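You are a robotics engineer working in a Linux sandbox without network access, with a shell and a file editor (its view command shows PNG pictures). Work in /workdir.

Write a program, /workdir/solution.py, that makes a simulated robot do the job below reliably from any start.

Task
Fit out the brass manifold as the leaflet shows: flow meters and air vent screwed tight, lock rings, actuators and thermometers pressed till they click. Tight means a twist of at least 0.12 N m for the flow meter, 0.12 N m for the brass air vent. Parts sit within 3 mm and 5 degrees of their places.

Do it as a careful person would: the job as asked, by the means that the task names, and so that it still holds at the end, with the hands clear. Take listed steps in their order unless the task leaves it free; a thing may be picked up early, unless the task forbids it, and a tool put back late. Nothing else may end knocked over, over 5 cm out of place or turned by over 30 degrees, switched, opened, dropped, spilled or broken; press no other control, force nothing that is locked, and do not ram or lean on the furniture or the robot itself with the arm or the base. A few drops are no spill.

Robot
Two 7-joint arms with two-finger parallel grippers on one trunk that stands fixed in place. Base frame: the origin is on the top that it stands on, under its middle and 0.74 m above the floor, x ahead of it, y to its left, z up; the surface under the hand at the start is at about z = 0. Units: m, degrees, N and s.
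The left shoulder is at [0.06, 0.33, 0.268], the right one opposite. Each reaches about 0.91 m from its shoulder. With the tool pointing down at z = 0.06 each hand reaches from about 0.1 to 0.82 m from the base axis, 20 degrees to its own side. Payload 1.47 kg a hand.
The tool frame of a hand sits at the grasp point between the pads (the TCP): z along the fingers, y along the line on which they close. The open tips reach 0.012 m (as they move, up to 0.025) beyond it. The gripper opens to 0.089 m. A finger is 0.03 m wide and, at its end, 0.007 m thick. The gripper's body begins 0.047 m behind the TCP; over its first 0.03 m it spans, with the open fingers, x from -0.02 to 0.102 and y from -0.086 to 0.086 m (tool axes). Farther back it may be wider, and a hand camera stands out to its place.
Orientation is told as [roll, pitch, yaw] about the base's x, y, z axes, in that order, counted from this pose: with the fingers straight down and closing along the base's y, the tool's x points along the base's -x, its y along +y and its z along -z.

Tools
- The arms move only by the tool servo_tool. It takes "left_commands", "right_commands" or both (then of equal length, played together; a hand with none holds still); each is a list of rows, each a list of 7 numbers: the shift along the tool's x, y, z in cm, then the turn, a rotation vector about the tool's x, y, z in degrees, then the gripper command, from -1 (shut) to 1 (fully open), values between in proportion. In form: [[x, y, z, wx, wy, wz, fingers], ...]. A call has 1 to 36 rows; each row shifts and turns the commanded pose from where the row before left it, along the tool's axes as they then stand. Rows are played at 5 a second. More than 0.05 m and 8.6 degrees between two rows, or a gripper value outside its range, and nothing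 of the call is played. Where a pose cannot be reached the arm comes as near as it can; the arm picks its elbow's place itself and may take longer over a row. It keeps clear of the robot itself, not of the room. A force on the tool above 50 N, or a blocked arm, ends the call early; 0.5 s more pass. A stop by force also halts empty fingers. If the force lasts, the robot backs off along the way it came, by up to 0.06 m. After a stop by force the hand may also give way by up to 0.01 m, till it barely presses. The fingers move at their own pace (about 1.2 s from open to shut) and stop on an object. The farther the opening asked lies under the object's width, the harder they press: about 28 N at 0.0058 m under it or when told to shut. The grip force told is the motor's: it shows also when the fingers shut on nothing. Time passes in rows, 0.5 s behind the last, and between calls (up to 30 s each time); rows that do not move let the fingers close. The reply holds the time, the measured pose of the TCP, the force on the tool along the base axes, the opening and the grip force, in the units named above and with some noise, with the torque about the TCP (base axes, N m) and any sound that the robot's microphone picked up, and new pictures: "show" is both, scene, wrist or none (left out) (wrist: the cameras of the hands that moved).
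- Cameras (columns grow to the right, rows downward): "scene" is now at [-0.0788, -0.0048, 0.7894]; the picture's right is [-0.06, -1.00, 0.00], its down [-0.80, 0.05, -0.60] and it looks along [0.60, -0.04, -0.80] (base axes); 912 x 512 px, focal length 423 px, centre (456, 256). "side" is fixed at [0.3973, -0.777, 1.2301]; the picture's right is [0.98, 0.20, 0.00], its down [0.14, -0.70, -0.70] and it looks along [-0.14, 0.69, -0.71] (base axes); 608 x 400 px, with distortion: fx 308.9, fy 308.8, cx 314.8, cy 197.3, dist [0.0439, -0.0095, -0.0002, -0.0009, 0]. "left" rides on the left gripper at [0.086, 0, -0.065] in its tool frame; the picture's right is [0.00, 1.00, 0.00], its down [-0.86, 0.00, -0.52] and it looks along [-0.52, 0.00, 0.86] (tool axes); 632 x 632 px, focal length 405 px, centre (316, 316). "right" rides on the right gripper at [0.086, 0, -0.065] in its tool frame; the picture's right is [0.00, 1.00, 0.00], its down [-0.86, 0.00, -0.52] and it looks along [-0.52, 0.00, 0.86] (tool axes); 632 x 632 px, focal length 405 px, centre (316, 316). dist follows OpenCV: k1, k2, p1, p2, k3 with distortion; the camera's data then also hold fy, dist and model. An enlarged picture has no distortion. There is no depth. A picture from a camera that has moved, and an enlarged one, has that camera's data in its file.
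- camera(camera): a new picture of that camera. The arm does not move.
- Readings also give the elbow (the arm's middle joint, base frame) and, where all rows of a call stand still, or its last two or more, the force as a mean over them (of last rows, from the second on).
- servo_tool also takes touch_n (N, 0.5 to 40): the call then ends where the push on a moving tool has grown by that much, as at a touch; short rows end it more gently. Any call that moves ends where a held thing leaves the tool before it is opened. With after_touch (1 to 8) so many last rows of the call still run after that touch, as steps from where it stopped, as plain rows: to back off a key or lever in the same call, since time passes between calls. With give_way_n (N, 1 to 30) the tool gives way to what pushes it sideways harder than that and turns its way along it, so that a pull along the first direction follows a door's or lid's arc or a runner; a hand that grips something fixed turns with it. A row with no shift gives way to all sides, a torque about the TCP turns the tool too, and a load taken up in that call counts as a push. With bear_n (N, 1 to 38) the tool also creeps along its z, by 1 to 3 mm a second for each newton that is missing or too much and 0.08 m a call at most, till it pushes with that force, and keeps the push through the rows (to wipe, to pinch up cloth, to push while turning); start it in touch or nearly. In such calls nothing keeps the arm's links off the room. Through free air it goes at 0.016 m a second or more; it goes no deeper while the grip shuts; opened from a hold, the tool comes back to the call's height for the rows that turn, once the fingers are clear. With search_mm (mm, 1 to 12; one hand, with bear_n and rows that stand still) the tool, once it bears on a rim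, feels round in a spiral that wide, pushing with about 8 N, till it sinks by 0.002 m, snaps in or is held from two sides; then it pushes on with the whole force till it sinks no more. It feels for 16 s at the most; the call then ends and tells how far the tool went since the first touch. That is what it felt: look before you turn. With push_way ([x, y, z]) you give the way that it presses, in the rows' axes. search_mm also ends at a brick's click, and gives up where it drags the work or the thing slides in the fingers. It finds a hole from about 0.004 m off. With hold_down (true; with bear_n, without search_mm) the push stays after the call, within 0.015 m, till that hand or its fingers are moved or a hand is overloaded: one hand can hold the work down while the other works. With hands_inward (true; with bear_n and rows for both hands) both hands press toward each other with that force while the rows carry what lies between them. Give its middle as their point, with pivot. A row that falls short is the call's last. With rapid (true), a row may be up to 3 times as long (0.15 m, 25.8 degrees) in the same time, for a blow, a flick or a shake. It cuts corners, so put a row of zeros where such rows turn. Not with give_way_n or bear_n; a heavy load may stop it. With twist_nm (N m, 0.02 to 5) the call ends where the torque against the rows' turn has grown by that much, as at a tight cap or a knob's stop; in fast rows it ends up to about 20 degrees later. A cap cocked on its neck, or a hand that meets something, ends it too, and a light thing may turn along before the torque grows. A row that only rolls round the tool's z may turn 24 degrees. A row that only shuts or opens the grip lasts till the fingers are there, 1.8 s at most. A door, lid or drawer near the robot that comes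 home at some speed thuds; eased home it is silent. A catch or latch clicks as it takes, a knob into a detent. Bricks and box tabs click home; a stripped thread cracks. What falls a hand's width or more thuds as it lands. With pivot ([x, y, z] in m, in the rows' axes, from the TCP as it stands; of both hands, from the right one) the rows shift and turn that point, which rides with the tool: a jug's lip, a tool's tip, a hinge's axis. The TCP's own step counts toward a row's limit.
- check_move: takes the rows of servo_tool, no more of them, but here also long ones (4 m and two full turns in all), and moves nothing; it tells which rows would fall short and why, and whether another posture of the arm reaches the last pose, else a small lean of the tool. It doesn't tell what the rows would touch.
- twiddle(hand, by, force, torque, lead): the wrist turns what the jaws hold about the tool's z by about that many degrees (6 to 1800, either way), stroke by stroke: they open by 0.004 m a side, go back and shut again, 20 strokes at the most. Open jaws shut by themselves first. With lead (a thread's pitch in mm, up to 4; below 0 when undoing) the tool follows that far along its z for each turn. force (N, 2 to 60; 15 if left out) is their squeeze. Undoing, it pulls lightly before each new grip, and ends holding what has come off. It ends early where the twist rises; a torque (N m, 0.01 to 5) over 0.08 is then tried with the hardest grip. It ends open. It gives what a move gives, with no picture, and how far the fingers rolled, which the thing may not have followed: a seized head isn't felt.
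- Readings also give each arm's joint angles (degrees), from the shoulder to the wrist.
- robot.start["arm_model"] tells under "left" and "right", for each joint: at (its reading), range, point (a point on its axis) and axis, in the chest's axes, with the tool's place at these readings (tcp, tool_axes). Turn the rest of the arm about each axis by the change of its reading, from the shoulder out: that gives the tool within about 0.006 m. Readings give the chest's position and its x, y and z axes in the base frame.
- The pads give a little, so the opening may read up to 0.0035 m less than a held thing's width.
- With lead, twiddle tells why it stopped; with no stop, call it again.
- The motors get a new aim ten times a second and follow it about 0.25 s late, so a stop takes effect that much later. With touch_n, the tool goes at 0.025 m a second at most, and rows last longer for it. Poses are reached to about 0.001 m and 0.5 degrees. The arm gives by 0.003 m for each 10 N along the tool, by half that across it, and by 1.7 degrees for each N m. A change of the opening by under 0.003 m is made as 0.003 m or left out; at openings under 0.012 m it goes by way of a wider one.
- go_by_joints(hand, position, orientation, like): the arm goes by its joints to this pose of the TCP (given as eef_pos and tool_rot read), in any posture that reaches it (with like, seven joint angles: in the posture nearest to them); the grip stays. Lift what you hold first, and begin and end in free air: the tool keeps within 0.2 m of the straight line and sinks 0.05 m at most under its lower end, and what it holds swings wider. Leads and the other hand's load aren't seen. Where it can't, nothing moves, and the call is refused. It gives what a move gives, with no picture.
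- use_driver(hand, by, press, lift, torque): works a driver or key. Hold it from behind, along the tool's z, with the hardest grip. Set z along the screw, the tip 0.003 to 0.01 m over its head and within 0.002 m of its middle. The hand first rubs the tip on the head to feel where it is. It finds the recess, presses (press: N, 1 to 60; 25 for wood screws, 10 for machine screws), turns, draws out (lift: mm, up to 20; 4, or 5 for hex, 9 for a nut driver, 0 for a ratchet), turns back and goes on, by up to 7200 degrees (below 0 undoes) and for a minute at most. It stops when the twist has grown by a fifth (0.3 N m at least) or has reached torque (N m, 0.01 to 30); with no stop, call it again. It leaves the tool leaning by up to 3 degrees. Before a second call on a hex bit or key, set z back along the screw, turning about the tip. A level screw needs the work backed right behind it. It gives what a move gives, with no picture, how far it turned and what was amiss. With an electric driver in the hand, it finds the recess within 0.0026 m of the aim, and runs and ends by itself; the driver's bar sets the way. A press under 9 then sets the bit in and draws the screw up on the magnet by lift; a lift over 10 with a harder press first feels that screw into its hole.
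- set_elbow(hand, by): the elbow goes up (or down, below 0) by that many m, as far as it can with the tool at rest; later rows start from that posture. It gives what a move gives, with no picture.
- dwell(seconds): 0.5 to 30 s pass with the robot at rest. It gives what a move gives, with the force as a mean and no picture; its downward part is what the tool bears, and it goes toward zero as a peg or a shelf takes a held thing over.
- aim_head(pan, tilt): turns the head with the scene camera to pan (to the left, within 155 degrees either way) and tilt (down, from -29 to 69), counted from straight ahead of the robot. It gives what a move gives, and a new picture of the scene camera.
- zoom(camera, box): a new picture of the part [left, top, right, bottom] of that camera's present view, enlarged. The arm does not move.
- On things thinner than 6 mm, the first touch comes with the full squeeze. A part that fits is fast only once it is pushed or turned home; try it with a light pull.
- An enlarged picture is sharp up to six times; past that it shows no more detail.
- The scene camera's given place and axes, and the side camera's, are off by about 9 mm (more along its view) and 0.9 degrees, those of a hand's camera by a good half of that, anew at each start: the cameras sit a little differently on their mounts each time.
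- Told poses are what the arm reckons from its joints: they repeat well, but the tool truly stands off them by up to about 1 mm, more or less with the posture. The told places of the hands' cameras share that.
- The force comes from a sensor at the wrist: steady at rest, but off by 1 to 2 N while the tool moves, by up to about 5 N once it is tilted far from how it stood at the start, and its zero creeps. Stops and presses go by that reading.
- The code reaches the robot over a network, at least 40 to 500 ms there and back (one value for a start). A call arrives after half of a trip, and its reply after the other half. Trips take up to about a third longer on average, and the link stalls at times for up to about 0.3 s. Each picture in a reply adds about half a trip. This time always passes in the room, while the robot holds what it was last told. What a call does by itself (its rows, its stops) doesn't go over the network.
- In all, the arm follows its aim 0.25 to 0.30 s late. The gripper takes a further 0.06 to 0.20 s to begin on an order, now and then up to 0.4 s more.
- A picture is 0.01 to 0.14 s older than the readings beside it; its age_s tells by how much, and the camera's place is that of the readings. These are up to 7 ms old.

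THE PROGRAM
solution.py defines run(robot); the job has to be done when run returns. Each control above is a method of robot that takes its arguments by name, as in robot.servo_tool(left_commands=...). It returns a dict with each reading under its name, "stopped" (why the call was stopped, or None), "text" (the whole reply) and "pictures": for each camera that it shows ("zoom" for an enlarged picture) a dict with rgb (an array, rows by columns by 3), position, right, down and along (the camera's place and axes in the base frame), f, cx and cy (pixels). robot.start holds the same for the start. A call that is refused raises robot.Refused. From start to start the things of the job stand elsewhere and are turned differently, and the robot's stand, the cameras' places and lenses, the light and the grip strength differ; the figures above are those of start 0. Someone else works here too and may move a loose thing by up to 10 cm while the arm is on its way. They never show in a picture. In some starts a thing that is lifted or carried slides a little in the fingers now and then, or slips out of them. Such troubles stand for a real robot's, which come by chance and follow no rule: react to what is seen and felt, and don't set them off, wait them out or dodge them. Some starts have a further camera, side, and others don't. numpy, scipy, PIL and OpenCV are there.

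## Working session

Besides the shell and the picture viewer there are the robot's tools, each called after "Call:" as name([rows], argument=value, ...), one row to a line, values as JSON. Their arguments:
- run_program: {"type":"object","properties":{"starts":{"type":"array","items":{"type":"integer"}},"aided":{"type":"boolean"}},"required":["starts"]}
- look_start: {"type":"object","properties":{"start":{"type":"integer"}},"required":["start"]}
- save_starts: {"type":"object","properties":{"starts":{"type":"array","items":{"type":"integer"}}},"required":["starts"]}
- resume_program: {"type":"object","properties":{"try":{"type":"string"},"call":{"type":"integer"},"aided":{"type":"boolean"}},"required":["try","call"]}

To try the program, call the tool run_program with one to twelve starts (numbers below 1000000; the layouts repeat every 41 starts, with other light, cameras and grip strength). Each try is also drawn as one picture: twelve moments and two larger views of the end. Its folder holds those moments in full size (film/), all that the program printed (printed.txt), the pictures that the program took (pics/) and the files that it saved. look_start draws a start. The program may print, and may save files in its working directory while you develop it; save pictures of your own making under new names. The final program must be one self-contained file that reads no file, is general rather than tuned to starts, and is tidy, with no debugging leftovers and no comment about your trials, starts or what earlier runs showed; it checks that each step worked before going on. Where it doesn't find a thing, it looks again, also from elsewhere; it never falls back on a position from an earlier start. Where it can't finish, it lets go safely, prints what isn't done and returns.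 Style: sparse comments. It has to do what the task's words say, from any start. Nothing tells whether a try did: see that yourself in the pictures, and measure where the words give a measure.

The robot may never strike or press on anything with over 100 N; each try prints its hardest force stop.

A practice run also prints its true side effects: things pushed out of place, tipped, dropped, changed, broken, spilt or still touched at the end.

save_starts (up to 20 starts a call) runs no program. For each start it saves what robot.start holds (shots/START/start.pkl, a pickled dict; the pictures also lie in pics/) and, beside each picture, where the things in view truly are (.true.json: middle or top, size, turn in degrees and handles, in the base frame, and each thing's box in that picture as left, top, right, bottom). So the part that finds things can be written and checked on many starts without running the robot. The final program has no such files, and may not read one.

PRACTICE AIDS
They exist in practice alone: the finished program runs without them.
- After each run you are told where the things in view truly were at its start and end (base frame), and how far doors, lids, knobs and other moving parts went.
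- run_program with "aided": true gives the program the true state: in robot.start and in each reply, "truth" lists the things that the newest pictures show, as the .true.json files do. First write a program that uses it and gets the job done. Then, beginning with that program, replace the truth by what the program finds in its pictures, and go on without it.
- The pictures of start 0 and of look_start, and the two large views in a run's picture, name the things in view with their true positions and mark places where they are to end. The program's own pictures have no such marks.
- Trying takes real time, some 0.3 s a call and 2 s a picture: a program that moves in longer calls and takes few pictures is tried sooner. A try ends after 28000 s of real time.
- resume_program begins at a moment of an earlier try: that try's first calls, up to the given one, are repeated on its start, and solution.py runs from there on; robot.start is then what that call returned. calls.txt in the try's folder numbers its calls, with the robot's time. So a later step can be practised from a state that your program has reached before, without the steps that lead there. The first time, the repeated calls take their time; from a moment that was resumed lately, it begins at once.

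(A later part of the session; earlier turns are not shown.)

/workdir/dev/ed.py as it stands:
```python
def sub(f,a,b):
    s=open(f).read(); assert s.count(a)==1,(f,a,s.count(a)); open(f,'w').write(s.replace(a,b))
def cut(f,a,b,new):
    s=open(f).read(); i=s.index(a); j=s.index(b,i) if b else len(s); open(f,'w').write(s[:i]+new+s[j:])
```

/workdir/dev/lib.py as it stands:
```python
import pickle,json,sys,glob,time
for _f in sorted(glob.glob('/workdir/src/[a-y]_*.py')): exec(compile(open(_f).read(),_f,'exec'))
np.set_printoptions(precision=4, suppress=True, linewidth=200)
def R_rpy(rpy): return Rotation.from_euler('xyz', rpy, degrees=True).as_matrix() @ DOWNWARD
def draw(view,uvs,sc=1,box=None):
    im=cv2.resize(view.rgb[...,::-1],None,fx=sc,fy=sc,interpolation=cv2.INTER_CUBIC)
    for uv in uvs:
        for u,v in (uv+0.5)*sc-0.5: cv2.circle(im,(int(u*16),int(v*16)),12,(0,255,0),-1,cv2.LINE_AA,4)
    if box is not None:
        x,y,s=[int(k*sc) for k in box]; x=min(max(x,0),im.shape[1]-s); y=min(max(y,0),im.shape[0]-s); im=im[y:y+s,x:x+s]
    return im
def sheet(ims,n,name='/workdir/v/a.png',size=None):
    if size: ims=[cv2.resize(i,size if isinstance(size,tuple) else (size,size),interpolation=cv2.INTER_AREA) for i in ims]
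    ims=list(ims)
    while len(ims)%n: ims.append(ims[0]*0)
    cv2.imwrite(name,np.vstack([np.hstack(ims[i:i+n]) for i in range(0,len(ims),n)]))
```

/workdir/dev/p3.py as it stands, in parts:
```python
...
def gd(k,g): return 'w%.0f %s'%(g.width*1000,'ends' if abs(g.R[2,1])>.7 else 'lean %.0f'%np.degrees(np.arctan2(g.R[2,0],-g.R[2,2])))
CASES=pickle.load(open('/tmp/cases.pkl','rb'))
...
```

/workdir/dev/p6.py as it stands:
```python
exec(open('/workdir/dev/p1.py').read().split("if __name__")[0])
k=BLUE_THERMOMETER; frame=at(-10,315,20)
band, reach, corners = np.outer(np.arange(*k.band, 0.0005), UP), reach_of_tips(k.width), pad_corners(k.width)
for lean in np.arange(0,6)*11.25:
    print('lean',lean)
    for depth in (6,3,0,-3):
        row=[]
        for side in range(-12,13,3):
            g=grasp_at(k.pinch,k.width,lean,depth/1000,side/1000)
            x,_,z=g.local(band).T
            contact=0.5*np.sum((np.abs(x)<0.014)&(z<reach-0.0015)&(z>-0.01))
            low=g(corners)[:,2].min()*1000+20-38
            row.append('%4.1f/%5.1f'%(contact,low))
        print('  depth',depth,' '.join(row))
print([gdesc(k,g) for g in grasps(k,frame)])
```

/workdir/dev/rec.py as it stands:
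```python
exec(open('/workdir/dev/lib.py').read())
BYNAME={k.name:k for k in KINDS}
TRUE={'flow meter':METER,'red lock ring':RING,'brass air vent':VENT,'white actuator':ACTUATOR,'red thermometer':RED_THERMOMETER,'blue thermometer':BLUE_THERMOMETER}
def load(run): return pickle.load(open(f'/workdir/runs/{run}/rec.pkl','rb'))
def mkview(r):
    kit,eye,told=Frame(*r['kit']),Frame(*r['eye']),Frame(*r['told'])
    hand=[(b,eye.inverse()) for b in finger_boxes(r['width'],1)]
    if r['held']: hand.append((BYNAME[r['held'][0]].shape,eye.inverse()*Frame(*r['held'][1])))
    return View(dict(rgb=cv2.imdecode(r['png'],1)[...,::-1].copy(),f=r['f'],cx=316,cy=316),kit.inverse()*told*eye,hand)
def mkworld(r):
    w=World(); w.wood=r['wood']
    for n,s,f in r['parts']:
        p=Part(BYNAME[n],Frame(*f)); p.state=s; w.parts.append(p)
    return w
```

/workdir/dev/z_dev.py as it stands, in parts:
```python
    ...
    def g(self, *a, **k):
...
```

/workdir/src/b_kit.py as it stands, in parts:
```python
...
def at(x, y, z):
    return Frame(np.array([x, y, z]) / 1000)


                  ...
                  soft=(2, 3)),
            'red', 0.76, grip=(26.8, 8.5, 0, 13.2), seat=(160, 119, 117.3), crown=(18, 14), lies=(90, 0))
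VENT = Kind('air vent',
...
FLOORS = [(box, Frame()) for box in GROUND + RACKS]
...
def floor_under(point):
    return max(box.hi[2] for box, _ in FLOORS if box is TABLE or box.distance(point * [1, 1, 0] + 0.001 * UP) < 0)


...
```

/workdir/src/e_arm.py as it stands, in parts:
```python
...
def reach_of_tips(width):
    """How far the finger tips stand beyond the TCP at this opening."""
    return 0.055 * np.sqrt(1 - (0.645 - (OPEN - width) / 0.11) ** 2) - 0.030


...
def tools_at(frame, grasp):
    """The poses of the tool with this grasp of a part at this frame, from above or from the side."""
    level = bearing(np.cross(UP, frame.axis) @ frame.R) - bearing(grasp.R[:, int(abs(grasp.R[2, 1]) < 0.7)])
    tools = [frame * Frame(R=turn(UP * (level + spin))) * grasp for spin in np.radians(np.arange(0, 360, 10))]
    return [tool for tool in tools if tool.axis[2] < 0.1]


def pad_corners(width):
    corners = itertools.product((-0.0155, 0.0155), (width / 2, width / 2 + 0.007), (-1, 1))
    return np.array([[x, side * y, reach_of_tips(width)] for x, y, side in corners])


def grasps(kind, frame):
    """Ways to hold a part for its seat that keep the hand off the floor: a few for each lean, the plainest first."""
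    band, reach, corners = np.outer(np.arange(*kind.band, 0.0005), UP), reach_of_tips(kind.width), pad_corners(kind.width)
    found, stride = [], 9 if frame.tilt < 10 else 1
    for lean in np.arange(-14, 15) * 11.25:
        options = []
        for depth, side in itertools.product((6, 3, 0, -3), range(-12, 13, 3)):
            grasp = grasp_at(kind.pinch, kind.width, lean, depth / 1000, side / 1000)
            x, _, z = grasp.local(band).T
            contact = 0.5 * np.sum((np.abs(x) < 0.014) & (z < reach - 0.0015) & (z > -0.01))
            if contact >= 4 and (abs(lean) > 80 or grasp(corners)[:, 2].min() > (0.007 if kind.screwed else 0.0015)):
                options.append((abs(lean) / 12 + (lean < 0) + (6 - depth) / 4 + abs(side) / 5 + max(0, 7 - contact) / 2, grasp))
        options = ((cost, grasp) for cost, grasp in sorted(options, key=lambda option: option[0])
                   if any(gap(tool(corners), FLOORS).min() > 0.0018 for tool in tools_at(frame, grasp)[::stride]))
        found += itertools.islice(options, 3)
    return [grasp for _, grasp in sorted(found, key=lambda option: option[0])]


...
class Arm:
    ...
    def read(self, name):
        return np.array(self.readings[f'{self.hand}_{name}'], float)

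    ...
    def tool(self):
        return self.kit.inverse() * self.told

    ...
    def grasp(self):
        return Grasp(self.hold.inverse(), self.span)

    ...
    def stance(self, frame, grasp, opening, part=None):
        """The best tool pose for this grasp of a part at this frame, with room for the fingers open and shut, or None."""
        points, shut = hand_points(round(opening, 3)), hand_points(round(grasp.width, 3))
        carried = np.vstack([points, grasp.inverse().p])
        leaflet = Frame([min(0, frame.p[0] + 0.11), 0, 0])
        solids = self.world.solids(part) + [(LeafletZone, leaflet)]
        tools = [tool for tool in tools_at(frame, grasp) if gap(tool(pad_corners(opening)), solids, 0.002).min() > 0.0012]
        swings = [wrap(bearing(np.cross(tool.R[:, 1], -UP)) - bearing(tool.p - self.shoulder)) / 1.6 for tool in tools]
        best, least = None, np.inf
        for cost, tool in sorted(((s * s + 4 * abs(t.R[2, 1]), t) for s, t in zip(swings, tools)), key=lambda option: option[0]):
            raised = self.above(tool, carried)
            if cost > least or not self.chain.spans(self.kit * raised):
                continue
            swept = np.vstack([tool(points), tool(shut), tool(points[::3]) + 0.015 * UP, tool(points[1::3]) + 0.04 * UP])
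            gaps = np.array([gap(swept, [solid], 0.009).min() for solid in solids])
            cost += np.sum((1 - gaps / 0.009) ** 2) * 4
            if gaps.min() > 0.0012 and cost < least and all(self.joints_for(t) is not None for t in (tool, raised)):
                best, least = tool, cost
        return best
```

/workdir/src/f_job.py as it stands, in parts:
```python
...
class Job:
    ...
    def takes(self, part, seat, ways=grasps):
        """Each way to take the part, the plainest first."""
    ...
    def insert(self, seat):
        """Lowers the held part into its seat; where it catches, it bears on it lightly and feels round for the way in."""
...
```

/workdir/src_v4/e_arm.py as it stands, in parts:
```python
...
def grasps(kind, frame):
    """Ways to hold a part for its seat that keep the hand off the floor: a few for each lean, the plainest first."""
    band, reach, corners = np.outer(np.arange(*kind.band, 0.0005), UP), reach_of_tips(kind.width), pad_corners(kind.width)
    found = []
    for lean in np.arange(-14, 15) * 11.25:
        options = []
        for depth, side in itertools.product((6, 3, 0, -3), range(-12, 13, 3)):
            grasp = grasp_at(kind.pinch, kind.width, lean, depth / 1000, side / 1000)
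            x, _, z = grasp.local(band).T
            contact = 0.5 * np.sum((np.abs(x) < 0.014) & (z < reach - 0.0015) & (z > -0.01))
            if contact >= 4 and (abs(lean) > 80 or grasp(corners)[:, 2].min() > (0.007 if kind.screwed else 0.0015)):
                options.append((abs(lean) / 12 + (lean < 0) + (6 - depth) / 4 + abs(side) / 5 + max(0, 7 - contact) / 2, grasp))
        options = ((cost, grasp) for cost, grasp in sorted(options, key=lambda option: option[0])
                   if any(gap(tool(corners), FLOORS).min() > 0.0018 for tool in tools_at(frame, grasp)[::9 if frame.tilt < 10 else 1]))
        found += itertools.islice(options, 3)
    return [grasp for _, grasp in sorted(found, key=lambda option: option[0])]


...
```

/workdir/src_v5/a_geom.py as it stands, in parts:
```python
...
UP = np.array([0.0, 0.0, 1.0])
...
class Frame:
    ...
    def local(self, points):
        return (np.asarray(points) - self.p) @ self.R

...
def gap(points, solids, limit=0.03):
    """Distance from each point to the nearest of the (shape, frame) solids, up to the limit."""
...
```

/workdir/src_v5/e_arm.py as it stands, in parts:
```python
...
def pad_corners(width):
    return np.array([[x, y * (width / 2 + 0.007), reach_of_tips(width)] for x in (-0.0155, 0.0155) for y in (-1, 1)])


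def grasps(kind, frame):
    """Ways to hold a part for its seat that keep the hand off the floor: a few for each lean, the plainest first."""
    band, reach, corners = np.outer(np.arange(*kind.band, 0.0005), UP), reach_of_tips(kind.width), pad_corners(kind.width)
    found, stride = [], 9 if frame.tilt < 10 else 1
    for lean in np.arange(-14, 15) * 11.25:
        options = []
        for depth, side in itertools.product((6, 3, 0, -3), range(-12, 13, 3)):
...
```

```bash
cd /workdir && python3 - <<'E'
import sys; sys.path.insert(0,'dev')
from ed import *
sub('src/b_kit.py',"crown=(18, 14)","crown=(19, 14)")
E
OMP_NUM_THREADS=1 python3 dev/p1.py | cut -c1-110; cat dev/p3.py
```

```text
[0.47 0.   0.  ]
   flow meter right lean 0 depth 6 side -0 0.014 swing 15 3 0.5s ['left', 'right']
   flow meter right lean 0 depth 6 side -0 0.014 swing 7 -3 0.5s ['left', 'right']
   flow meter right lean 0 depth 6 side -0 0.014 swing -1 2 0.5s ['left', 'right']
   lock ring right lean 0 depth 6 side -0 0.014 swing -4 3 1.0s (0, 'left')
   lock ring right lean 0 depth 6 side -0 0.014 swing -3 -3 1.0s (0, 'left')
   lock ring right lean 0 depth 6 side -0 0.014 swing -3 2 1.0s (0, 'left')
   air vent right lean 0 depth 6 side -0 0.014 swing 3 -1 0.4s ['left', 'right']
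   actuator left lean 0 depth 6 side -0 0.014 swing -3 -1 0.4s (0, 'left')
   actuator left lean 0 depth 6 side -0 0.014 swing 4 -35 0.4s (0, 'left')
   actuator left lean 0 depth 6 side -0 0.014 swing 2 -39 0.4s (0, 'left')
   red thermometer left lean 0 depth 6 side -0 0.014 swing 2 1 0.7s (0, 'left')
   blue thermometer left lean 0 depth 6 side -0 0.014 swing 2 4 0.7s (0, 'left')
[0.57 0.   0.  ]
   flow meter right lean 0 depth 6 side -0 0.014 swing 18 0 0.5s ['left', 'right']
   flow meter right lean 0 depth 6 side -0 0.014 swing 10 4 0.6s ['left', 'right']
   flow meter right lean 0 depth 6 side -0 0.014 swing 1 8 0.6s ['left', 'right']
   lock ring right lean 0 depth 6 side -0 0.014 swing -3 0 1.0s (0, 'left')
   lock ring right lean 0 depth 6 side -0 0.014 swing -3 4 1.0s (0, 'left')
   lock ring right lean 0 depth 6 side -0 0.014 swing -2 8 1.0s (0, 'left')
   air vent right lean 0 depth 6 side -0 0.014 swing -3 -4 0.5s ['left', 'right']
   actuator left lean 0 depth 6 side -0 0.014 swing 4 4 0.5s (0, 'right')
   actuator left lean 0 depth 6 side -0 0.014 swing 2 -40 0.5s (0, 'left')
   actuator left lean 0 depth 6 side -0 0.014 swing 0 -44 0.5s (0, 'left')
   red thermometer left lean 0 depth 6 side -0 0.014 swing 1 4 0.7s (0, 'left')
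   blue thermometer left lean 11 depth 3 side 0 0.014 swing -28 -2 1.3s (0, 'right')
[0.67 0.   0.  ]
   flow meter right lean 0 depth 6 side -0 0.014 swing 20 -4 0.5s ['left', 'right']
   flow meter right lean 0 depth 6 side -0 0.014 swing 11 9 0.6s ['left', 'right']
   flow meter right lean 11 depth 6 side 0 0.014 swing 2 3 0.8s ['left', 'right']
   lock ring right lean 0 depth 6 side -0 0.014 swing -3 -4 1.1s (0, 'left')
   lock ring right lean 0 depth 6 side -0 0.014 swing -2 9 1.1s (0, 'left')
   lock ring right lean 0 depth 6 side -3 0.014 swing -2 3 2.1s (0, 'left')
   air vent right lean 11 depth 6 side 0 0.014 swing -1 1 0.7s ['left']
   actuator left lean 23 depth 6 side -0 0.014 swing 21 -10 1.0s (24, 'left')
   actuator left lean 23 depth 6 side -0 0.014 swing -0 -44 0.9s (24, 'left')
   actuator left lean 11 depth 6 side 0 0.014 swing -1 -47 0.7s (24, 'left')
   red thermometer left lean 11 depth 3 side 0 0.014 swing 1 -1 1.3s (0, 'right')
   blue thermometer left lean 34 depth 3 side 9 0.014 swing -29 4 3.7s (12, 'right')
[0.474 0.262 0.   ]
   flow meter left lean 0 depth 6 side -0 0.014 swing 9 -3 0.5s ['left', 'right']
   flow meter left lean 0 depth 6 side -0 0.014 swing 4 1 0.6s ['left', 'right']
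   flow meter left lean 0 depth 6 side -0 0.014 swing -0 4 0.6s ['left', 'right']
   lock ring left lean 0 depth 6 side -0 0.014 swing 3 -3 1.0s (0, 'left')
   lock ring left lean 11 depth 3 side -0 0.014 swing -2 1 1.1s (0, 'left')
   lock ring left lean 11 depth 3 side -0 0.014 swing 3 4 1.0s (0, 'left')
   air vent left lean 0 depth 6 side -0 0.014 swing 5 -0 0.4s ['left']
   actuator left lean 11 depth 6 side 0 0.014 swing -117 3 3.4s (0, 'left')
   actuator left lean 0 depth 6 side -0 0.014 swing 5 -21 0.5s (0, 'left')
   actuator left lean 0 depth 6 side -0 0.014 swing -1 -26 0.4s (0, 'left')
   red thermometer left lean 0 depth 6 side -0 0.014 swing 5 -3 0.7s (0, 'left')
   blue thermometer left lean 0 depth 6 side -0 0.014 swing 6 -3 0.7s (0, 'left')
# plan recovery for the recorded drops
exec(open('/workdir/dev/rec.py').read())
class Rb: pass
rb=Rb(); rb.start=pickle.load(open('/workdir/shots/0/start.pkl','rb'))
def gd(k,g): return 'w%.0f %s'%(g.width*1000,'ends' if abs(g.R[2,1])>.7 else 'lean %.0f'%np.degrees(np.arctan2(g.R[2,0],-g.R[2,2])))
CASES=pickle.load(open('/tmp/cases.pkl','rb'))
for n,(name,kit,parts,i) in enumerate(CASES):
    if sys.argv[1:] and n%2!=int(sys.argv[1]) or sys.argv[2:] and str(n) not in sys.argv[2:]: continue
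    j=Job(rb)
    for a in j.arms: a.kit=Frame(*kit)
    j.world=mkworld(dict(wood=0,parts=parts))
    for a in j.arms: a.world=j.world
    part=j.world.parts[i]; k=part.kind
    done=len(j.world.of('fast',k)); _,x,y=[s for s in LEAFLET if s[0] is k][done]; seat=at(x,y,1000*k.rest)
    head='%2d %s %-10s %s t%.0f head %4.0f'%(n,name,k.name[:10],(part.middle*1000).round(),part.frame.tilt,np.degrees(bearing(part.frame.axis)))
    t=time.time(); r=j.take_for(part,seat,j.takes(part,seat)); wo=j.world.way_out(part)[:2]*1000
    if r: print(head,'DIRECT',r.arm.hand,gd(k,r.grasp),wo,'%.0fs'%(time.time()-t),flush=True); continue
    r=j.plan_relay(part,seat)
    if r: print(head,'RELAY',r[0].arm.hand,gd(k,r[0].grasp),'tool t%.0f'%r[0].tool.tilt,wo,'to t%.0f'%r[1].tilt,(r[1].p*1000).round(),'%.0fs'%(time.time()-t),flush=True)
    else: print(head,'NONE takes',len(list(j.takes(part,seat))),len(list(j.takes(part,seat,pinches))),'%.0fs'%(time.time()-t),flush=True)
```

```bash
cd /workdir && cp dev/cases_all.pkl /tmp/cases.pkl && (OMP_NUM_THREADS=1 python3 dev/p3.py 0 > /tmp/p3_new0.txt 2>&1 & OMP_NUM_THREADS=1 python3 dev/p3.py 1 > /tmp/p3_new1.txt 2>&1 & wait); sort -n /tmp/p3_new?.txt | cut -c1-170
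```

```text
Still running in the background as job /tmp/bash_jobs.1000/bb74871c31cf (pid 7392).
```

```bash
cd /workdir; cat /tmp/bash_jobs.1000/bb74871c31cf/rc 2>/dev/null; ps aux | grep p3.py | grep -v grep | wc -l; sort -n /tmp/p3_new?.txt | cut -c1-170
```

```text
0
0
 0 0 flow meter [ 3. 48. 28.] t96 head  149 NONE takes 0 0 61s
 1 0 flow meter [  10. -126.   29.] t98 head -177 RELAY left w25 lean -90 tool t159 [-12.   0.] to t93 [-114.  276.   28.] 69s
 2 0 lock ring  [  18. -195.   25.] t90 head -130 NONE takes 0 0 23s
 3 0 air vent   [-158.  -58.   18.] t85 head   88 DIRECT right w38 lean 56 [0. 0.] 3s
 4 0 actuator   [ 22. 190.  34.] t89 head  171 RELAY left w54 ends tool t179 [0. 0.] to t90 [-97. 230.  36.] 14s
 5 0 actuator   [ 39. 191.  33.] t89 head  178 DIRECT right w43 lean 56 [0. 0.] 2s
 6 0 actuator   [ 55.  50. 123.] t0 head   35 DIRECT left w43 lean 0 [0. 0.] 0s
 7 0 red thermo [ 70. 316.  36.] t0 head  163 DIRECT left w41 lean 0 [0. 0.] 1s
 8 0 blue therm [  6. 117.  29.] t48 head -153 NONE takes 0 0 35s
 9 22 flow meter [-53.  27. 124.] t0 head  -47 DIRECT left w26 lean 0 [0. 0.] 0s
10 22 flow meter [ 21. -51.  47.] t42 head  -99 NONE takes 0 0 84s
11 22 lock ring  [-55. -81.  97.] t0 head  -44 DIRECT right w27 lean 0 [0. 0.] 1s
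12 22 air vent   [ -92. -230.   46.] t0 head  151 DIRECT right w38 lean 11 [0. 0.] 1s
13 10 flow meter [ -58. -202.   32.] t75 head -102 DIRECT left w26 lean 79 [0. 0.] 2s
14 10 flow meter [ -58. -202.   32.] t76 head -102 DIRECT left w26 lean 68 [0. 0.] 3s
15 10 flow meter [  16. -177.   24.] t95 head -139 RELAY right w25 lean -90 tool t159 [  0. -12.] to t93 [-66. 276.  28.] 24s
16 10 flow meter [ -13. -185.   24.] t95 head -148 RELAY right w25 lean 105 tool t158 [0. 0.] to t93 [-114.  276.   28.] 30s
17 10 lock ring  [ -52. -228.   33.] t0 head  -30 DIRECT right w27 lean 0 [0. 0.] 1s
18 10 lock ring  [  79. -263.   26.] t34 head  -93 DIRECT right w27 lean 0 [0. 0.] 1s
19 10 air vent   [ -91. -269.   34.] t101 head  -87 DIRECT right w38 lean -34 [0. 0.] 1s
20 10 actuator   [ 6. 46. 37.] t88 head  168 NONE takes 0 0 39s
21 10 red thermo [ 54. 252.  25.] t48 head   89 DIRECT left w41 lean 0 [0. 0.] 0s
22 10 blue therm [ -8. 134.  33.] t177 head -118 RELAY left w8 lean 165 tool t162 [0. 0.] to t90 [-90. 316.  35.] 103s
23 32 flow meter [ -37. -164.   24.] t90 head  147 RELAY left w25 lean -90 tool t180 [  0. -24.] to t93 [-90. 265.  28.] 27s
24 32 flow meter [  19. -186.   30.] t80 head -125 DIRECT left w26 lean 68 [ 0. -6.] 3s
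25 32 lock ring  [ -47. -296.   19.] t0 head  -68 DIRECT left w27 lean 0 [0. 0.] 1s
26 32 air vent   [-134.  -27.   30.] t88 head -141 DIRECT left w38 lean -68 [0. 0.] 3s
27 32 actuator   [-165.  164.   21.] t90 head  105 RELAY right w43 lean 90 tool t180 [0. 0.] to t90 [-70. 193.  36.] 23s
28 32 red thermo [ 71. 316.  36.] t0 head  -80 DIRECT left w41 lean 0 [0. 0.] 1s
29 32 blue therm [-10. 316.  36.] t0 head  -98 DIRECT left w41 lean 0 [0. 0.] 1s
30 1 flow meter [-57.  40. 109.] t89 head  105 DIRECT left w26 lean 79 [0. 0.] 4s
31 14 air vent   [-155.  -85.   25.] t114 head  176 RELAY left w38 lean -101 tool t164 [0. 0.] to t88 [-101. -310.   31.] 42s
32 36 blue therm [  9. 272.  29.] t175 head   80 NONE takes 12 88 191s
33 11 blue therm [-3. 42. 33.] t176 head   46 NONE takes 0 0 175s
34 36 flow meter [ -16. -198.   23.] t96 head   -6 RELAY right w69 ends tool t168 [0. 0.] to t93 [-55. 300.  28.] 34s
```

```bash
cd /workdir && sed -i "s#glob.glob('/workdir/src/\[a-y\]_\*.py')#glob.glob('/workdir/'+__import__('os').environ.get('SRC','src')+'/[a-y]_*.py')#" dev/lib.py && head -3 dev/lib.py && head -5 dev/rec.py && (SRC=src_v5 OMP_NUM_THREADS=1 python3 dev/p3.py 0 0 2 8 10 20 > /tmp/p3_old0.txt 2>&1 & SRC=src_v5 OMP_NUM_THREADS=1 python3 dev/p3.py 0 32 > /tmp/p3_old1.txt 2>&1 & wait); sort -n /tmp/p3_old?.txt | cut -c1-170
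```

```text
import pickle,json,sys,glob,time
for _f in sorted(glob.glob('/workdir/'+__import__('os').environ.get('SRC','src')+'/[a-y]_*.py')): exec(compile(open(_f).read(),_f,'exec'))
np.set_printoptions(precision=4, suppress=True, linewidth=200)
exec(open('/workdir/dev/lib.py').read())
BYNAME={k.name:k for k in KINDS}
TRUE={'flow meter':METER,'red lock ring':RING,'brass air vent':VENT,'white actuator':ACTUATOR,'red thermometer':RED_THERMOMETER,'blue thermometer':BLUE_THERMOMETER}
def load(run): return pickle.load(open(f'/workdir/runs/{run}/rec.pkl','rb'))
def mkview(r):
 0 0 flow meter [ 3. 48. 28.] t96 head  149 NONE takes 0 0 51s
 2 0 lock ring  [  18. -195.   25.] t90 head -130 NONE takes 0 0 18s
 8 0 blue therm [  6. 117.  29.] t48 head -153 NONE takes 0 0 34s
10 22 flow meter [ 21. -51.  47.] t42 head  -99 NONE takes 0 0 74s
20 10 actuator   [ 6. 46. 37.] t88 head  168 NONE takes 0 0 38s
32 36 blue therm [  9. 272.  29.] t175 head   80 RELAY left w41 lean 135 tool t140 [0. 0.] to t90 [-70. 246.  35.] 21s
```

```bash
cd /workdir && cat > dev/p8.py <<'E'
exec(open('/workdir/dev/p3.py').read().split("for n,(name")[0])
name,kit,parts,i=CASES[int(sys.argv[1])]
j=Job(rb)
for a in j.arms: a.kit=Frame(*kit)
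j.world=mkworld(dict(wood=0,parts=parts))
for a in j.arms: a.world=j.world
part=j.world.parts[i]; k=part.kind
def gd2(g):
    v=g.local(k.pinch*UP); return gd(k,g)+' d%.0f s%.0f'%(1000*(reach_of_tips(g.width)-v[2]),-1000*v[0])
print(kit[0],[gd2(g) for g in grasps(k,part.frame)])
T=list(j.takes(part,at(55,-116,104)))
print([(t.arm.hand[0],gd2(t.grasp),round(t.tool.tilt)) for t in T])
P=list(j.takes(part,at(55,-116,104),pinches))
print([(t.arm.hand[0],gd2(t.grasp),round(t.tool.tilt)) for t in P[:30]])
E
OMP_NUM_THREADS=1 python3 dev/p8.py 32 > /tmp/a & SRC=src_v5 OMP_NUM_THREADS=1 python3 dev/p8.py 32 > /tmp/b; wait; cat /tmp/a /tmp/b
```

```text
[ 0.4695 -0.0009 -0.    ] ['w41 lean 90 d6 s-9', 'w41 lean 90 d6 s-12', 'w41 lean -90 d6 s9', 'w41 lean 90 d3 s-12', 'w41 lean 101 d6 s-12', 'w41 lean -90 d6 s12', 'w41 lean 101 d3 s-12', 'w41 lean -90 d3 s12', 'w41 lean 112 d6 s-12', 'w41 lean -101 d6 s12', 'w41 lean 112 d3 s-12', 'w41 lean -101 d3 s12', 'w41 lean 124 d6 s-12', 'w41 lean -112 d6 s12', 'w41 lean 124 d3 s-12', 'w41 lean -112 d3 s12', 'w41 lean -124 d6 s12', 'w41 lean 135 d3 s-12', 'w41 lean -124 d3 s12', 'w41 lean 146 d3 s-9', 'w41 lean 158 d3 s-6', 'w41 lean 146 d3 s-12', 'w41 lean -135 d3 s12', 'w41 lean 146 d-0 s-3', 'w41 lean 158 d3 s-9', 'w41 lean -146 d3 s9', 'w41 lean 158 d-0 s-0', 'w41 lean 135 d0 s-9', 'w41 lean -158 d3 s6', 'w41 lean -146 d3 s12', 'w41 lean -146 d-0 s3', 'w41 lean 135 d0 s-12', 'w41 lean -158 d3 s9', 'w41 lean -158 d-0 s0', 'w41 lean -135 d0 s9', 'w41 lean -135 d0 s12']
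[('l', 'w41 lean 135 d3 s-12', 140), ('l', 'w41 lean 146 d3 s-9', 152), ('l', 'w41 lean 158 d3 s-6', 163), ('l', 'w41 lean 146 d3 s-12', 152), ('l', 'w41 lean -135 d3 s12', 140), ('l', 'w41 lean 158 d3 s-9', 163), ('l', 'w41 lean -146 d3 s9', 152), ('l', 'w41 lean -158 d3 s6', 163), ('l', 'w41 lean -146 d3 s12', 152), ('l', 'w41 lean 135 d0 s-12', 140), ('l', 'w41 lean -158 d3 s9', 163), ('l', 'w41 lean -135 d0 s12', 140)]
[('l', 'w8 lean 180 d-23 s-0', 175), ('l', 'w41 lean 180 d1 s0', 175), ('l', 'w8 lean 180 d-11 s-0', 175), ('l', 'w8 lean 180 d-17 s-0', 175), ('l', 'w41 lean 180 d-5 s-0', 175), ('l', 'w8 lean -165 d-16 s5', 162), ('r', 'w8 lean -165 d-16 s5', 160), ('l', 'w8 lean 165 d-16 s-5', 164), ('r', 'w8 lean 165 d-16 s-5', 163), ('l', 'w41 lean -165 d1 s-0', 170), ('r', 'w41 lean -165 d1 s-0', 160), ('l', 'w41 lean 165 d1 s0', 170), ('l', 'w8 lean -165 d-22 s6', 162), ('r', 'w8 lean -165 d-22 s6', 160), ('l', 'w8 lean 165 d-22 s-6', 164), ('r', 'w8 lean 165 d-22 s-6', 163), ('l', 'w8 lean -165 d-22 s-2', 162), ('r', 'w8 lean -165 d-22 s-2', 160), ('l', 'w8 lean 165 d-22 s2', 164), ('r', 'w8 lean 165 d-22 s2', 163), ('l', 'w41 lean -165 d1 s8', 170), ('l', 'w41 lean 165 d1 s-8', 170), ('l', 'w8 lean -165 d-16 s-3', 160), ('r', 'w8 lean -165 d-16 s-3', 160), ('l', 'w8 lean 165 d-16 s3', 163), ('r', 'w8 lean 165 d-16 s3', 162), ('l', 'w8 lean 180 d-17 s-8', 175), ('l', 'w41 lean 180 d-5 s8', 175), ('l', 'w8 lean 180 d-11 s-8', 175), ('l', 'w8 lean 180 d-11 s8', 175)]
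[ 0.4695 -0.0009 -0.    ] ['w41 lean 90 d6 s-9', 'w41 lean 90 d6 s-12', 'w41 lean -90 d6 s9', 'w41 lean 90 d3 s-12', 'w41 lean 101 d6 s-12', 'w41 lean -90 d6 s12', 'w41 lean 101 d3 s-12', 'w41 lean -90 d3 s12', 'w41 lean 112 d6 s-12', 'w41 lean -101 d6 s12', 'w41 lean 112 d3 s-12', 'w41 lean -101 d3 s12', 'w41 lean 124 d6 s-12', 'w41 lean -112 d6 s12', 'w41 lean 124 d3 s-12', 'w41 lean -112 d3 s12', 'w41 lean -124 d6 s12', 'w41 lean 135 d3 s-12', 'w41 lean -124 d3 s12', 'w41 lean 146 d3 s-9', 'w41 lean 158 d3 s-6', 'w41 lean 146 d3 s-12', 'w41 lean -135 d3 s12', 'w41 lean 146 d-0 s-3', 'w41 lean 158 d3 s-9', 'w41 lean -146 d3 s9', 'w41 lean 158 d-0 s-0', 'w41 lean 135 d0 s-9', 'w41 lean -158 d3 s6', 'w41 lean -146 d3 s12', 'w41 lean -146 d-0 s3', 'w41 lean 135 d0 s-12', 'w41 lean -158 d3 s9', 'w41 lean -158 d-0 s0', 'w41 lean -135 d0 s9', 'w41 lean -135 d0 s12']
[('l', 'w41 lean 135 d3 s-12', 140), ('l', 'w41 lean 146 d3 s-9', 152), ('l', 'w41 lean 158 d3 s-6', 163), ('l', 'w41 lean 146 d3 s-12', 152), ('l', 'w41 lean -135 d3 s12', 140), ('l', 'w41 lean 158 d3 s-9', 163), ('l', 'w41 lean -146 d3 s9', 152), ('r', 'w41 lean -146 d3 s9', 141), ('l', 'w41 lean -158 d3 s6', 163), ('r', 'w41 lean -158 d3 s6', 152), ('l', 'w41 lean -146 d3 s12', 152), ('l', 'w41 lean -146 d-0 s3', 141), ('r', 'w41 lean -146 d-0 s3', 141), ('l', 'w41 lean 135 d0 s-12', 140), ('l', 'w41 lean -158 d3 s9', 163), ('l', 'w41 lean -158 d-0 s0', 152), ('r', 'w41 lean -158 d-0 s0', 152), ('l', 'w41 lean -135 d0 s12', 140)]
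[('l', 'w8 lean 180 d-23 s-0', 175), ('l', 'w41 lean 180 d1 s0', 175), ('l', 'w8 lean 180 d-11 s-0', 175), ('l', 'w8 lean 180 d-17 s-0', 175), ('l', 'w41 lean 180 d-5 s-0', 175), ('l', 'w8 lean -165 d-16 s5', 162), ('r', 'w8 lean -165 d-16 s5', 160), ('l', 'w8 lean 165 d-16 s-5', 164), ('r', 'w8 lean 165 d-16 s-5', 163), ('l', 'w41 lean -165 d1 s-0', 170), ('r', 'w41 lean -165 d1 s-0', 160), ('l', 'w41 lean 165 d1 s0', 170), ('l', 'w8 lean -165 d-22 s6', 162), ('r', 'w8 lean -165 d-22 s6', 160), ('l', 'w8 lean 165 d-22 s-6', 164), ('r', 'w8 lean 165 d-22 s-6', 163), ('l', 'w8 lean -165 d-22 s-2', 162), ('r', 'w8 lean -165 d-22 s-2', 160), ('l', 'w8 lean 165 d-22 s2', 164), ('r', 'w8 lean 165 d-22 s2', 163), ('l', 'w41 lean -165 d1 s8', 170), ('l', 'w41 lean 165 d1 s-8', 170), ('l', 'w8 lean -165 d-16 s-3', 160), ('r', 'w8 lean -165 d-16 s-3', 160), ('l', 'w8 lean 165 d-16 s3', 163), ('r', 'w8 lean 165 d-16 s3', 162), ('l', 'w8 lean 180 d-17 s-8', 175), ('l', 'w41 lean 180 d-5 s8', 175), ('l', 'w8 lean 180 d-11 s-8', 175), ('l', 'w8 lean 180 d-11 s8', 175)]
```

```bash
cd /workdir && python3 - <<'E'
import sys; sys.path.insert(0,'dev')
from ed import *
sub('src/e_arm.py',"""            swept = np.vstack([tool(points), tool(shut), tool(points[::3]) + 0.015 * UP, tool(points[1::3]) + 0.04 * UP])
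""","""            layers = ((points, 0), (shut, 0.001), (points[::3], 0.015), (points[1::3], 0.04))
            swept = np.vstack([tool(layer) + lift * UP for layer, lift in layers])
""")
E
(OMP_NUM_THREADS=1 timeout 400 python3 dev/p3.py 0 32 > /tmp/a 2>&1 & OMP_NUM_THREADS=1 python3 dev/p1.py > /tmp/b 2>&1; wait); cat /tmp/a; grep -v "lean 0 depth 6 side -0.*\(left\|right\)'" /tmp/b | cut -c1-110
```

```text
32 36 blue therm [  9. 272.  29.] t175 head   80 RELAY left w41 lean 135 tool t140 [0. 0.] to t90 [-70. 246.  35.] 25s
[0.47 0.   0.  ]
[0.57 0.   0.  ]
   blue thermometer left lean 11 depth 3 side 0 0.014 swing -28 -2 1.2s (0, 'right')
[0.67 0.   0.  ]
   flow meter right lean 11 depth 6 side 0 0.014 swing 2 3 0.7s ['left', 'right']
   lock ring right lean 0 depth 6 side -3 0.014 swing -2 3 1.9s (0, 'left')
   air vent right lean 11 depth 6 side 0 0.014 swing -1 1 0.6s ['left']
   actuator left lean 23 depth 6 side -0 0.014 swing 21 -10 0.9s (24, 'left')
   actuator left lean 23 depth 6 side -0 0.014 swing -0 -44 0.8s (24, 'left')
   actuator left lean 11 depth 6 side 0 0.014 swing -1 -47 0.6s (24, 'left')
   red thermometer left lean 11 depth 3 side 0 0.014 swing 1 -1 1.1s (0, 'right')
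   blue thermometer left lean 23 depth 3 side -12 0.014 swing -40 14 2.6s (12, 'right')
[0.474 0.262 0.   ]
   lock ring left lean 11 depth 3 side -0 0.014 swing -2 1 1.0s (0, 'left')
   lock ring left lean 11 depth 3 side -0 0.014 swing 3 4 0.9s (0, 'left')
   actuator left lean 11 depth 6 side 0 0.014 swing -117 3 3.0s (0, 'left')
```

```bash
cd /workdir && python3 - <<'E'
import sys; sys.path.insert(0,'dev')
from ed import *
sub('src/e_arm.py',"""    corners = itertools.product((-0.0155, 0.0155), (width / 2, width / 2 + 0.007), (-1, 1))
    return np.array([[x, side * y, reach_of_tips(width)] for x, y, side in corners])
""","""    return np.array([[x, y * (width / 2 + 0.007), reach_of_tips(width)] for x in (-0.0155, 0.0155) for y in (-1, 1)])


def clears_floor(frame, grasp):
    corners = pad_corners(grasp.width)
    if frame.tilt < 10:
        return (frame * grasp)(corners)[:, 2].min() > floor_under(frame.p) + 0.0012
    return any(gap(tool(corners), FLOORS).min() > 0.0018 for tool in tools_at(frame, grasp))
""")
sub('src/e_arm.py',"""    found, stride = [], 9 if frame.tilt < 10 else 1
""","""    found = []
""")
sub('src/e_arm.py',"""        options = ((cost, grasp) for cost, grasp in sorted(options, key=lambda option: option[0])
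                   if any(gap(tool(corners), FLOORS).min() > 0.0018 for tool in tools_at(frame, grasp)[::stride]))
        found += itertools.islice(options, 3)
""","""        options.sort(key=lambda option: option[0])
        found += itertools.islice(((cost, grasp) for cost, grasp in options if clears_floor(frame, grasp)), 3)
""")
E
OMP_NUM_THREADS=1 python3 dev/p6.py | tail -1; OMP_NUM_THREADS=1 python3 dev/p1.py > /tmp/b 2>&1; grep -v "lean 0 depth 6 side -0.*\(left\|right\)'" /tmp/b | cut -c1-110; dev/build.sh dev/z_dev.py
```

```text
['lean 0 depth 6 side -0', 'lean 0 depth 6 side -3', 'lean 0 depth 6 side 3', 'lean 11 depth 3 side 0', 'lean 11 depth 3 side -3', 'lean 11 depth 3 side 3', 'lean -11 depth 3 side -0', 'lean -11 depth 3 side -3', 'lean -11 depth 3 side 3', 'lean 23 depth 3 side 6', 'lean 23 depth 3 side 9', 'lean -23 depth 3 side -6', 'lean 23 depth 3 side 12', 'lean 34 depth 3 side 9', 'lean -23 depth 3 side -9', 'lean 34 depth 3 side 12', 'lean -23 depth 3 side -12', 'lean 45 depth 6 side 12', 'lean 45 depth 3 side 9', 'lean -34 depth 3 side -9', 'lean 45 depth 3 side 12', 'lean -34 depth 3 side -12', 'lean 56 depth 6 side 12', 'lean -45 depth 6 side -12', 'lean -45 depth 3 side -9', 'lean 56 depth 3 side 12', 'lean -45 depth 3 side -12', 'lean 68 depth 6 side 12', 'lean -56 depth 6 side -12', 'lean 68 depth 3 side 12', 'lean -56 depth 3 side -12', 'lean 79 depth 6 side 12', 'lean -68 depth 6 side -12', 'lean 90 depth 6 side 9', 'lean 79 depth 3 side 12', 'lean -68 depth 3 side -12', 'lean 90 depth 6 side 12', 'lean -79 depth 6 side -12', 'lean 90 depth 3 side 9', 'lean 101 depth 6 side 9', 'lean -90 depth 6 side -9', 'lean 112 depth 6 side 6', 'lean -79 depth 3 side -12', 'lean 101 depth 6 side 12', 'lean -90 depth 6 side -12', 'lean 101 depth 3 side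 9', 'lean -90 depth 3 side -9', 'lean 112 depth 6 side 9', 'lean -101 depth 6 side -9', 'lean 135 depth 6 side 0', 'lean 124 depth 6 side 6', 'lean -112 depth 6 side -6', 'lean 112 depth 6 side 12', 'lean -101 depth 6 side -12', 'lean 135 depth 6 side 3', 'lean -101 depth 3 side -9', 'lean 124 depth 6 side 9', 'lean -112 depth 6 side -9', 'lean 146 depth 6 side 0', 'lean -135 depth 6 side -0', 'lean 124 depth 3 side 6', 'lean 135 depth 6 side 6', 'lean -124 depth 6 side -6', 'lean -112 depth 6 side -12', 'lean 146 depth 6 side -3', 'lean 146 depth 6 side 3', 'lean -135 depth 6 side -3', 'lean -124 depth 6 side -9', 'lean 158 depth 6 side 0', 'lean -146 depth 6 side -0', 'lean -124 depth 3 side -6', 'lean -135 depth 6 side -6', 'lean 158 depth 6 side -3', 'lean 158 depth 6 side 3', 'lean -146 depth 6 side -3', 'lean -146 depth 6 side 3', 'lean -158 depth 6 side -0', 'lean -158 depth 6 side -3', 'lean -158 depth 6 side 3']
[0.47 0.   0.  ]
[0.57 0.   0.  ]
   blue thermometer left lean 11 depth 3 side 0 0.014 swing -28 -2 0.8s (0, 'right')
[0.67 0.   0.  ]
   flow meter right lean 11 depth 6 side 0 0.014 swing 2 3 0.4s ['left', 'right']
   lock ring right lean 0 depth 6 side -3 0.014 swing -2 3 1.5s (0, 'left')
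   air vent right lean 11 depth 6 side 0 0.014 swing -1 1 0.4s ['left']
   actuator left lean 23 depth 6 side -0 0.014 swing 21 -10 0.6s (24, 'left')
   actuator left lean 23 depth 6 side -0 0.014 swing -0 -44 0.6s (24, 'left')
   actuator left lean 11 depth 6 side 0 0.014 swing -1 -47 0.4s (24, 'left')
   red thermometer left lean 11 depth 3 side 0 0.014 swing 1 -1 0.8s (0, 'right')
   blue thermometer left lean 34 depth 3 side 9 0.014 swing -29 4 2.6s (12, 'right')
[0.474 0.262 0.   ]
   lock ring left lean 11 depth 3 side -0 0.014 swing -2 1 0.9s (0, 'left')
   lock ring left lean 11 depth 3 side -0 0.014 swing 3 4 0.8s (0, 'left')
   actuator left lean 11 depth 6 side 0 0.014 swing -117 3 3.1s (0, 'left')
1618 solution.py
```

Call:
run_program(starts=[58,63,65,27], aided=true)

```text
start 58: the program ran to its end; ended at 1170 s after 432 calls; force stops 0; side effects: none; picture: runs/017_start58/film.png
truly, at the start (base frame, m): red lock ring middle [0.75, -0.305, 0.019], turned 90.0 degrees; flow meter middle [0.76, -0.23, 0.05], turned 90.0 degrees; flow meter middle [0.7, -0.23, 0.05], turned 90.0 degrees; white actuator middle [0.595, 0.225, 0.039], turned 90.0 degrees; red lock ring middle [0.685, -0.305, 0.019], turned 90.0 degrees; red lock ring middle [0.62, -0.305, 0.019], turned 90.0 degrees; brass air vent middle [0.58, -0.23, 0.047], turned 90.0 degrees; flow meter middle [0.64, -0.23, 0.05], turned 90.0 degrees; white actuator middle [0.755, 0.225, 0.039], turned 90.0 degrees; red thermometer middle [0.74, 0.315, 0.036], turned 90.0 degrees; white actuator middle [0.675, 0.225, 0.039], turned 90.0 degrees; blue thermometer middle [0.66, 0.315, 0.036], turned 90.0 degrees
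truly, at the end (base frame, m): red lock ring middle [0.615, -0.051, 0.124], turned 122.0 degrees; flow meter middle [0.615, -0.051, 0.125], turned 108.0 degrees; flow meter middle [0.615, -0.001, 0.125], turned 118.0 degrees; white actuator middle [0.725, -0.05, 0.122], turned 92.0 degrees; red lock ring middle [0.615, -0.001, 0.124], turned 123.0 degrees; red lock ring middle [0.615, 0.049, 0.124], turned 118.0 degrees; brass air vent middle [0.615, 0.115, 0.122], turned 120.0 degrees; flow meter middle [0.615, 0.049, 0.125], turned 119.0 degrees; white actuator middle [0.725, 0.05, 0.122], turned 31.0 degrees; red thermometer middle [0.615, -0.117, 0.107], turned 40.0 degrees; white actuator middle [0.725, 0.0, 0.122], turned 29.0 degrees; blue thermometer middle [0.725, -0.116, 0.107], turned 31.0 degrees; manifold leaflet middle [0.387, -0.06, 0.133], turned 96.0 degrees
The manifold is fitted out.
t 1169.4 cpu 53

start 63: the program ran to its end; ended at 1258 s after 504 calls; force stops 0; side effects: none; picture: runs/017_start63/film.png
truly, at the start (base frame, m): red lock ring middle [0.75, -0.305, 0.019], turned 90.0 degrees; flow meter middle [0.76, -0.23, 0.05], turned 90.0 degrees; flow meter middle [0.7, -0.23, 0.05], turned 90.0 degrees; white actuator middle [0.595, 0.225, 0.039], turned 90.0 degrees; red lock ring middle [0.685, -0.305, 0.019], turned 90.0 degrees; red lock ring middle [0.62, -0.305, 0.019], turned 90.0 degrees; brass air vent middle [0.58, -0.23, 0.047], turned 90.0 degrees; flow meter middle [0.64, -0.23, 0.05], turned 90.0 degrees; white actuator middle [0.755, 0.225, 0.039], turned 90.0 degrees; red thermometer middle [0.74, 0.315, 0.036], turned 90.0 degrees; white actuator middle [0.675, 0.225, 0.039], turned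 90.0 degrees; blue thermometer middle [0.66, 0.315, 0.036], turned 90.0 degrees; manifold leaflet middle [0.389, 0.073, 0.133], turned 83.0 degrees; brass manifold middle [0.67, -0.003, 0.061], turned 90.0 degrees
truly, at the end (base frame, m): red lock ring middle [0.615, -0.05, 0.124], turned -128.0 degrees; flow meter middle [0.615, -0.05, 0.125], turned 111.0 degrees; flow meter middle [0.615, 0.0, 0.125], turned 122.0 degrees; white actuator middle [0.725, -0.05, 0.122], turned 85.0 degrees; red lock ring middle [0.615, 0.0, 0.124], turned 116.0 degrees; red lock ring middle [0.615, 0.05, 0.124], turned 105.0 degrees; brass air vent middle [0.615, 0.116, 0.122], turned 124.0 degrees; flow meter middle [0.615, 0.05, 0.125], turned 96.0 degrees; white actuator middle [0.725, 0.05, 0.122], turned 29.0 degrees; red thermometer middle [0.615, -0.116, 0.107], turned 43.0 degrees; white actuator middle [0.725, 0.0, 0.122], turned 27.0 degrees; blue thermometer middle [0.725, -0.116, 0.107], turned 37.0 degrees; manifold leaflet middle [0.389, 0.073, 0.133], turned 83.0 degrees
Setback: the lock ring is no longer where it was.
The manifold is fitted out.
t 1257.5 cpu 55

start 65: the program ran to its end; ended at 1209 s after 476 calls; force stops 0; side effects: none; picture: runs/017_start65/film.png
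truly, at the start (base frame, m): red lock ring middle [0.75, -0.305, 0.019], turned 90.0 degrees; flow meter middle [0.76, -0.23, 0.05], turned 90.0 degrees; flow meter middle [0.7, -0.23, 0.05], turned 90.0 degrees; white actuator middle [0.595, 0.225, 0.039], turned 90.0 degrees; red lock ring middle [0.685, -0.305, 0.019], turned 90.0 degrees; red lock ring middle [0.62, -0.305, 0.019], turned 90.0 degrees; brass air vent middle [0.58, -0.23, 0.047], turned 90.0 degrees; flow meter middle [0.64, -0.23, 0.05], turned 90.0 degrees; white actuator middle [0.755, 0.225, 0.039], turned 90.0 degrees; red thermometer middle [0.74, 0.315, 0.036], turned 90.0 degrees; white actuator middle [0.675, 0.225, 0.039], turned 90.0 degrees; blue thermometer middle [0.66, 0.315, 0.036], turned 90.0 degrees
truly, at the end (base frame, m): red lock ring middle [0.615, -0.05, 0.124], turned 118.0 degrees; flow meter middle [0.615, -0.05, 0.125], turned 112.0 degrees; flow meter middle [0.615, 0.0, 0.125], turned 113.0 degrees; white actuator middle [0.725, -0.05, 0.122], turned 84.0 degrees; red lock ring middle [0.615, 0.0, 0.124], turned 128.0 degrees; red lock ring middle [0.615, 0.05, 0.124], turned 112.0 degrees; brass air vent middle [0.615, 0.116, 0.122], turned 123.0 degrees; flow meter middle [0.615, 0.05, 0.125], turned 117.0 degrees; white actuator middle [0.725, 0.05, 0.122], turned 27.0 degrees; red thermometer middle [0.615, -0.116, 0.107], turned 39.0 degrees; white actuator middle [0.725, 0.0, 0.122], turned 32.0 degrees; blue thermometer middle [0.725, -0.116, 0.107], turned 37.0 degrees; manifold leaflet middle [0.389, -0.071, 0.133], turned 95.0 degrees
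The manifold is fitted out.
t 1209.0 cpu 53

start 27: the program ran to its end; ended at 1068 s after 431 calls; force stops 0; side effects: none; picture: runs/017_start27/film.png
truly, at the start (base frame, m): red lock ring middle [0.55, -0.305, 0.019], turned 90.0 degrees; flow meter middle [0.56, -0.23, 0.05], turned 90.0 degrees; flow meter middle [0.5, -0.23, 0.05], turned 90.0 degrees; white actuator middle [0.395, 0.225, 0.039], turned 90.0 degrees; red lock ring middle [0.485, -0.305, 0.019], turned 90.0 degrees; red lock ring middle [0.42, -0.305, 0.019], turned 90.0 degrees; brass air vent middle [0.38, -0.23, 0.047], turned 90.0 degrees; flow meter middle [0.44, -0.23, 0.05], turned 90.0 degrees; white actuator middle [0.555, 0.225, 0.039], turned 90.0 degrees; red thermometer middle [0.54, 0.315, 0.036], turned 90.0 degrees; white actuator middle [0.475, 0.225, 0.039], turned 90.0 degrees; blue thermometer middle [0.46, 0.315, 0.036], turned 90.0 degrees; brass manifold middle [0.47, -0.003, 0.061], turned 90.0 degrees; manifold leaflet middle [0.197, -0.019, 0.133], turned 91.0 degrees; manifold kit board middle [0.47, 0.0, 0.019], turned 90.0 degrees
truly, at the end (base frame, m): red lock ring middle [0.415, -0.05, 0.124], turned 131.0 degrees; flow meter middle [0.415, -0.05, 0.125], turned 119.0 degrees; flow meter middle [0.415, 0.0, 0.125], turned -27.0 degrees; white actuator middle [0.525, -0.05, 0.122], turned 66.0 degrees; red lock ring middle [0.415, 0.0, 0.124], turned 115.0 degrees; red lock ring middle [0.414, 0.05, 0.124], turned 136.0 degrees; brass air vent middle [0.414, 0.116, 0.122], turned 122.0 degrees; flow meter middle [0.414, 0.05, 0.125], turned 110.0 degrees; white actuator middle [0.524, 0.05, 0.122], turned 29.0 degrees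; red thermometer middle [0.415, -0.116, 0.107], turned 48.0 degrees; white actuator middle [0.525, 0.0, 0.122], turned 34.0 degrees; blue thermometer middle [0.525, -0.116, 0.107], turned 52.0 degrees
Setback: the lock ring slipped out of the fingers.
The manifold is fitted out.
t 1068.0 cpu 51
```

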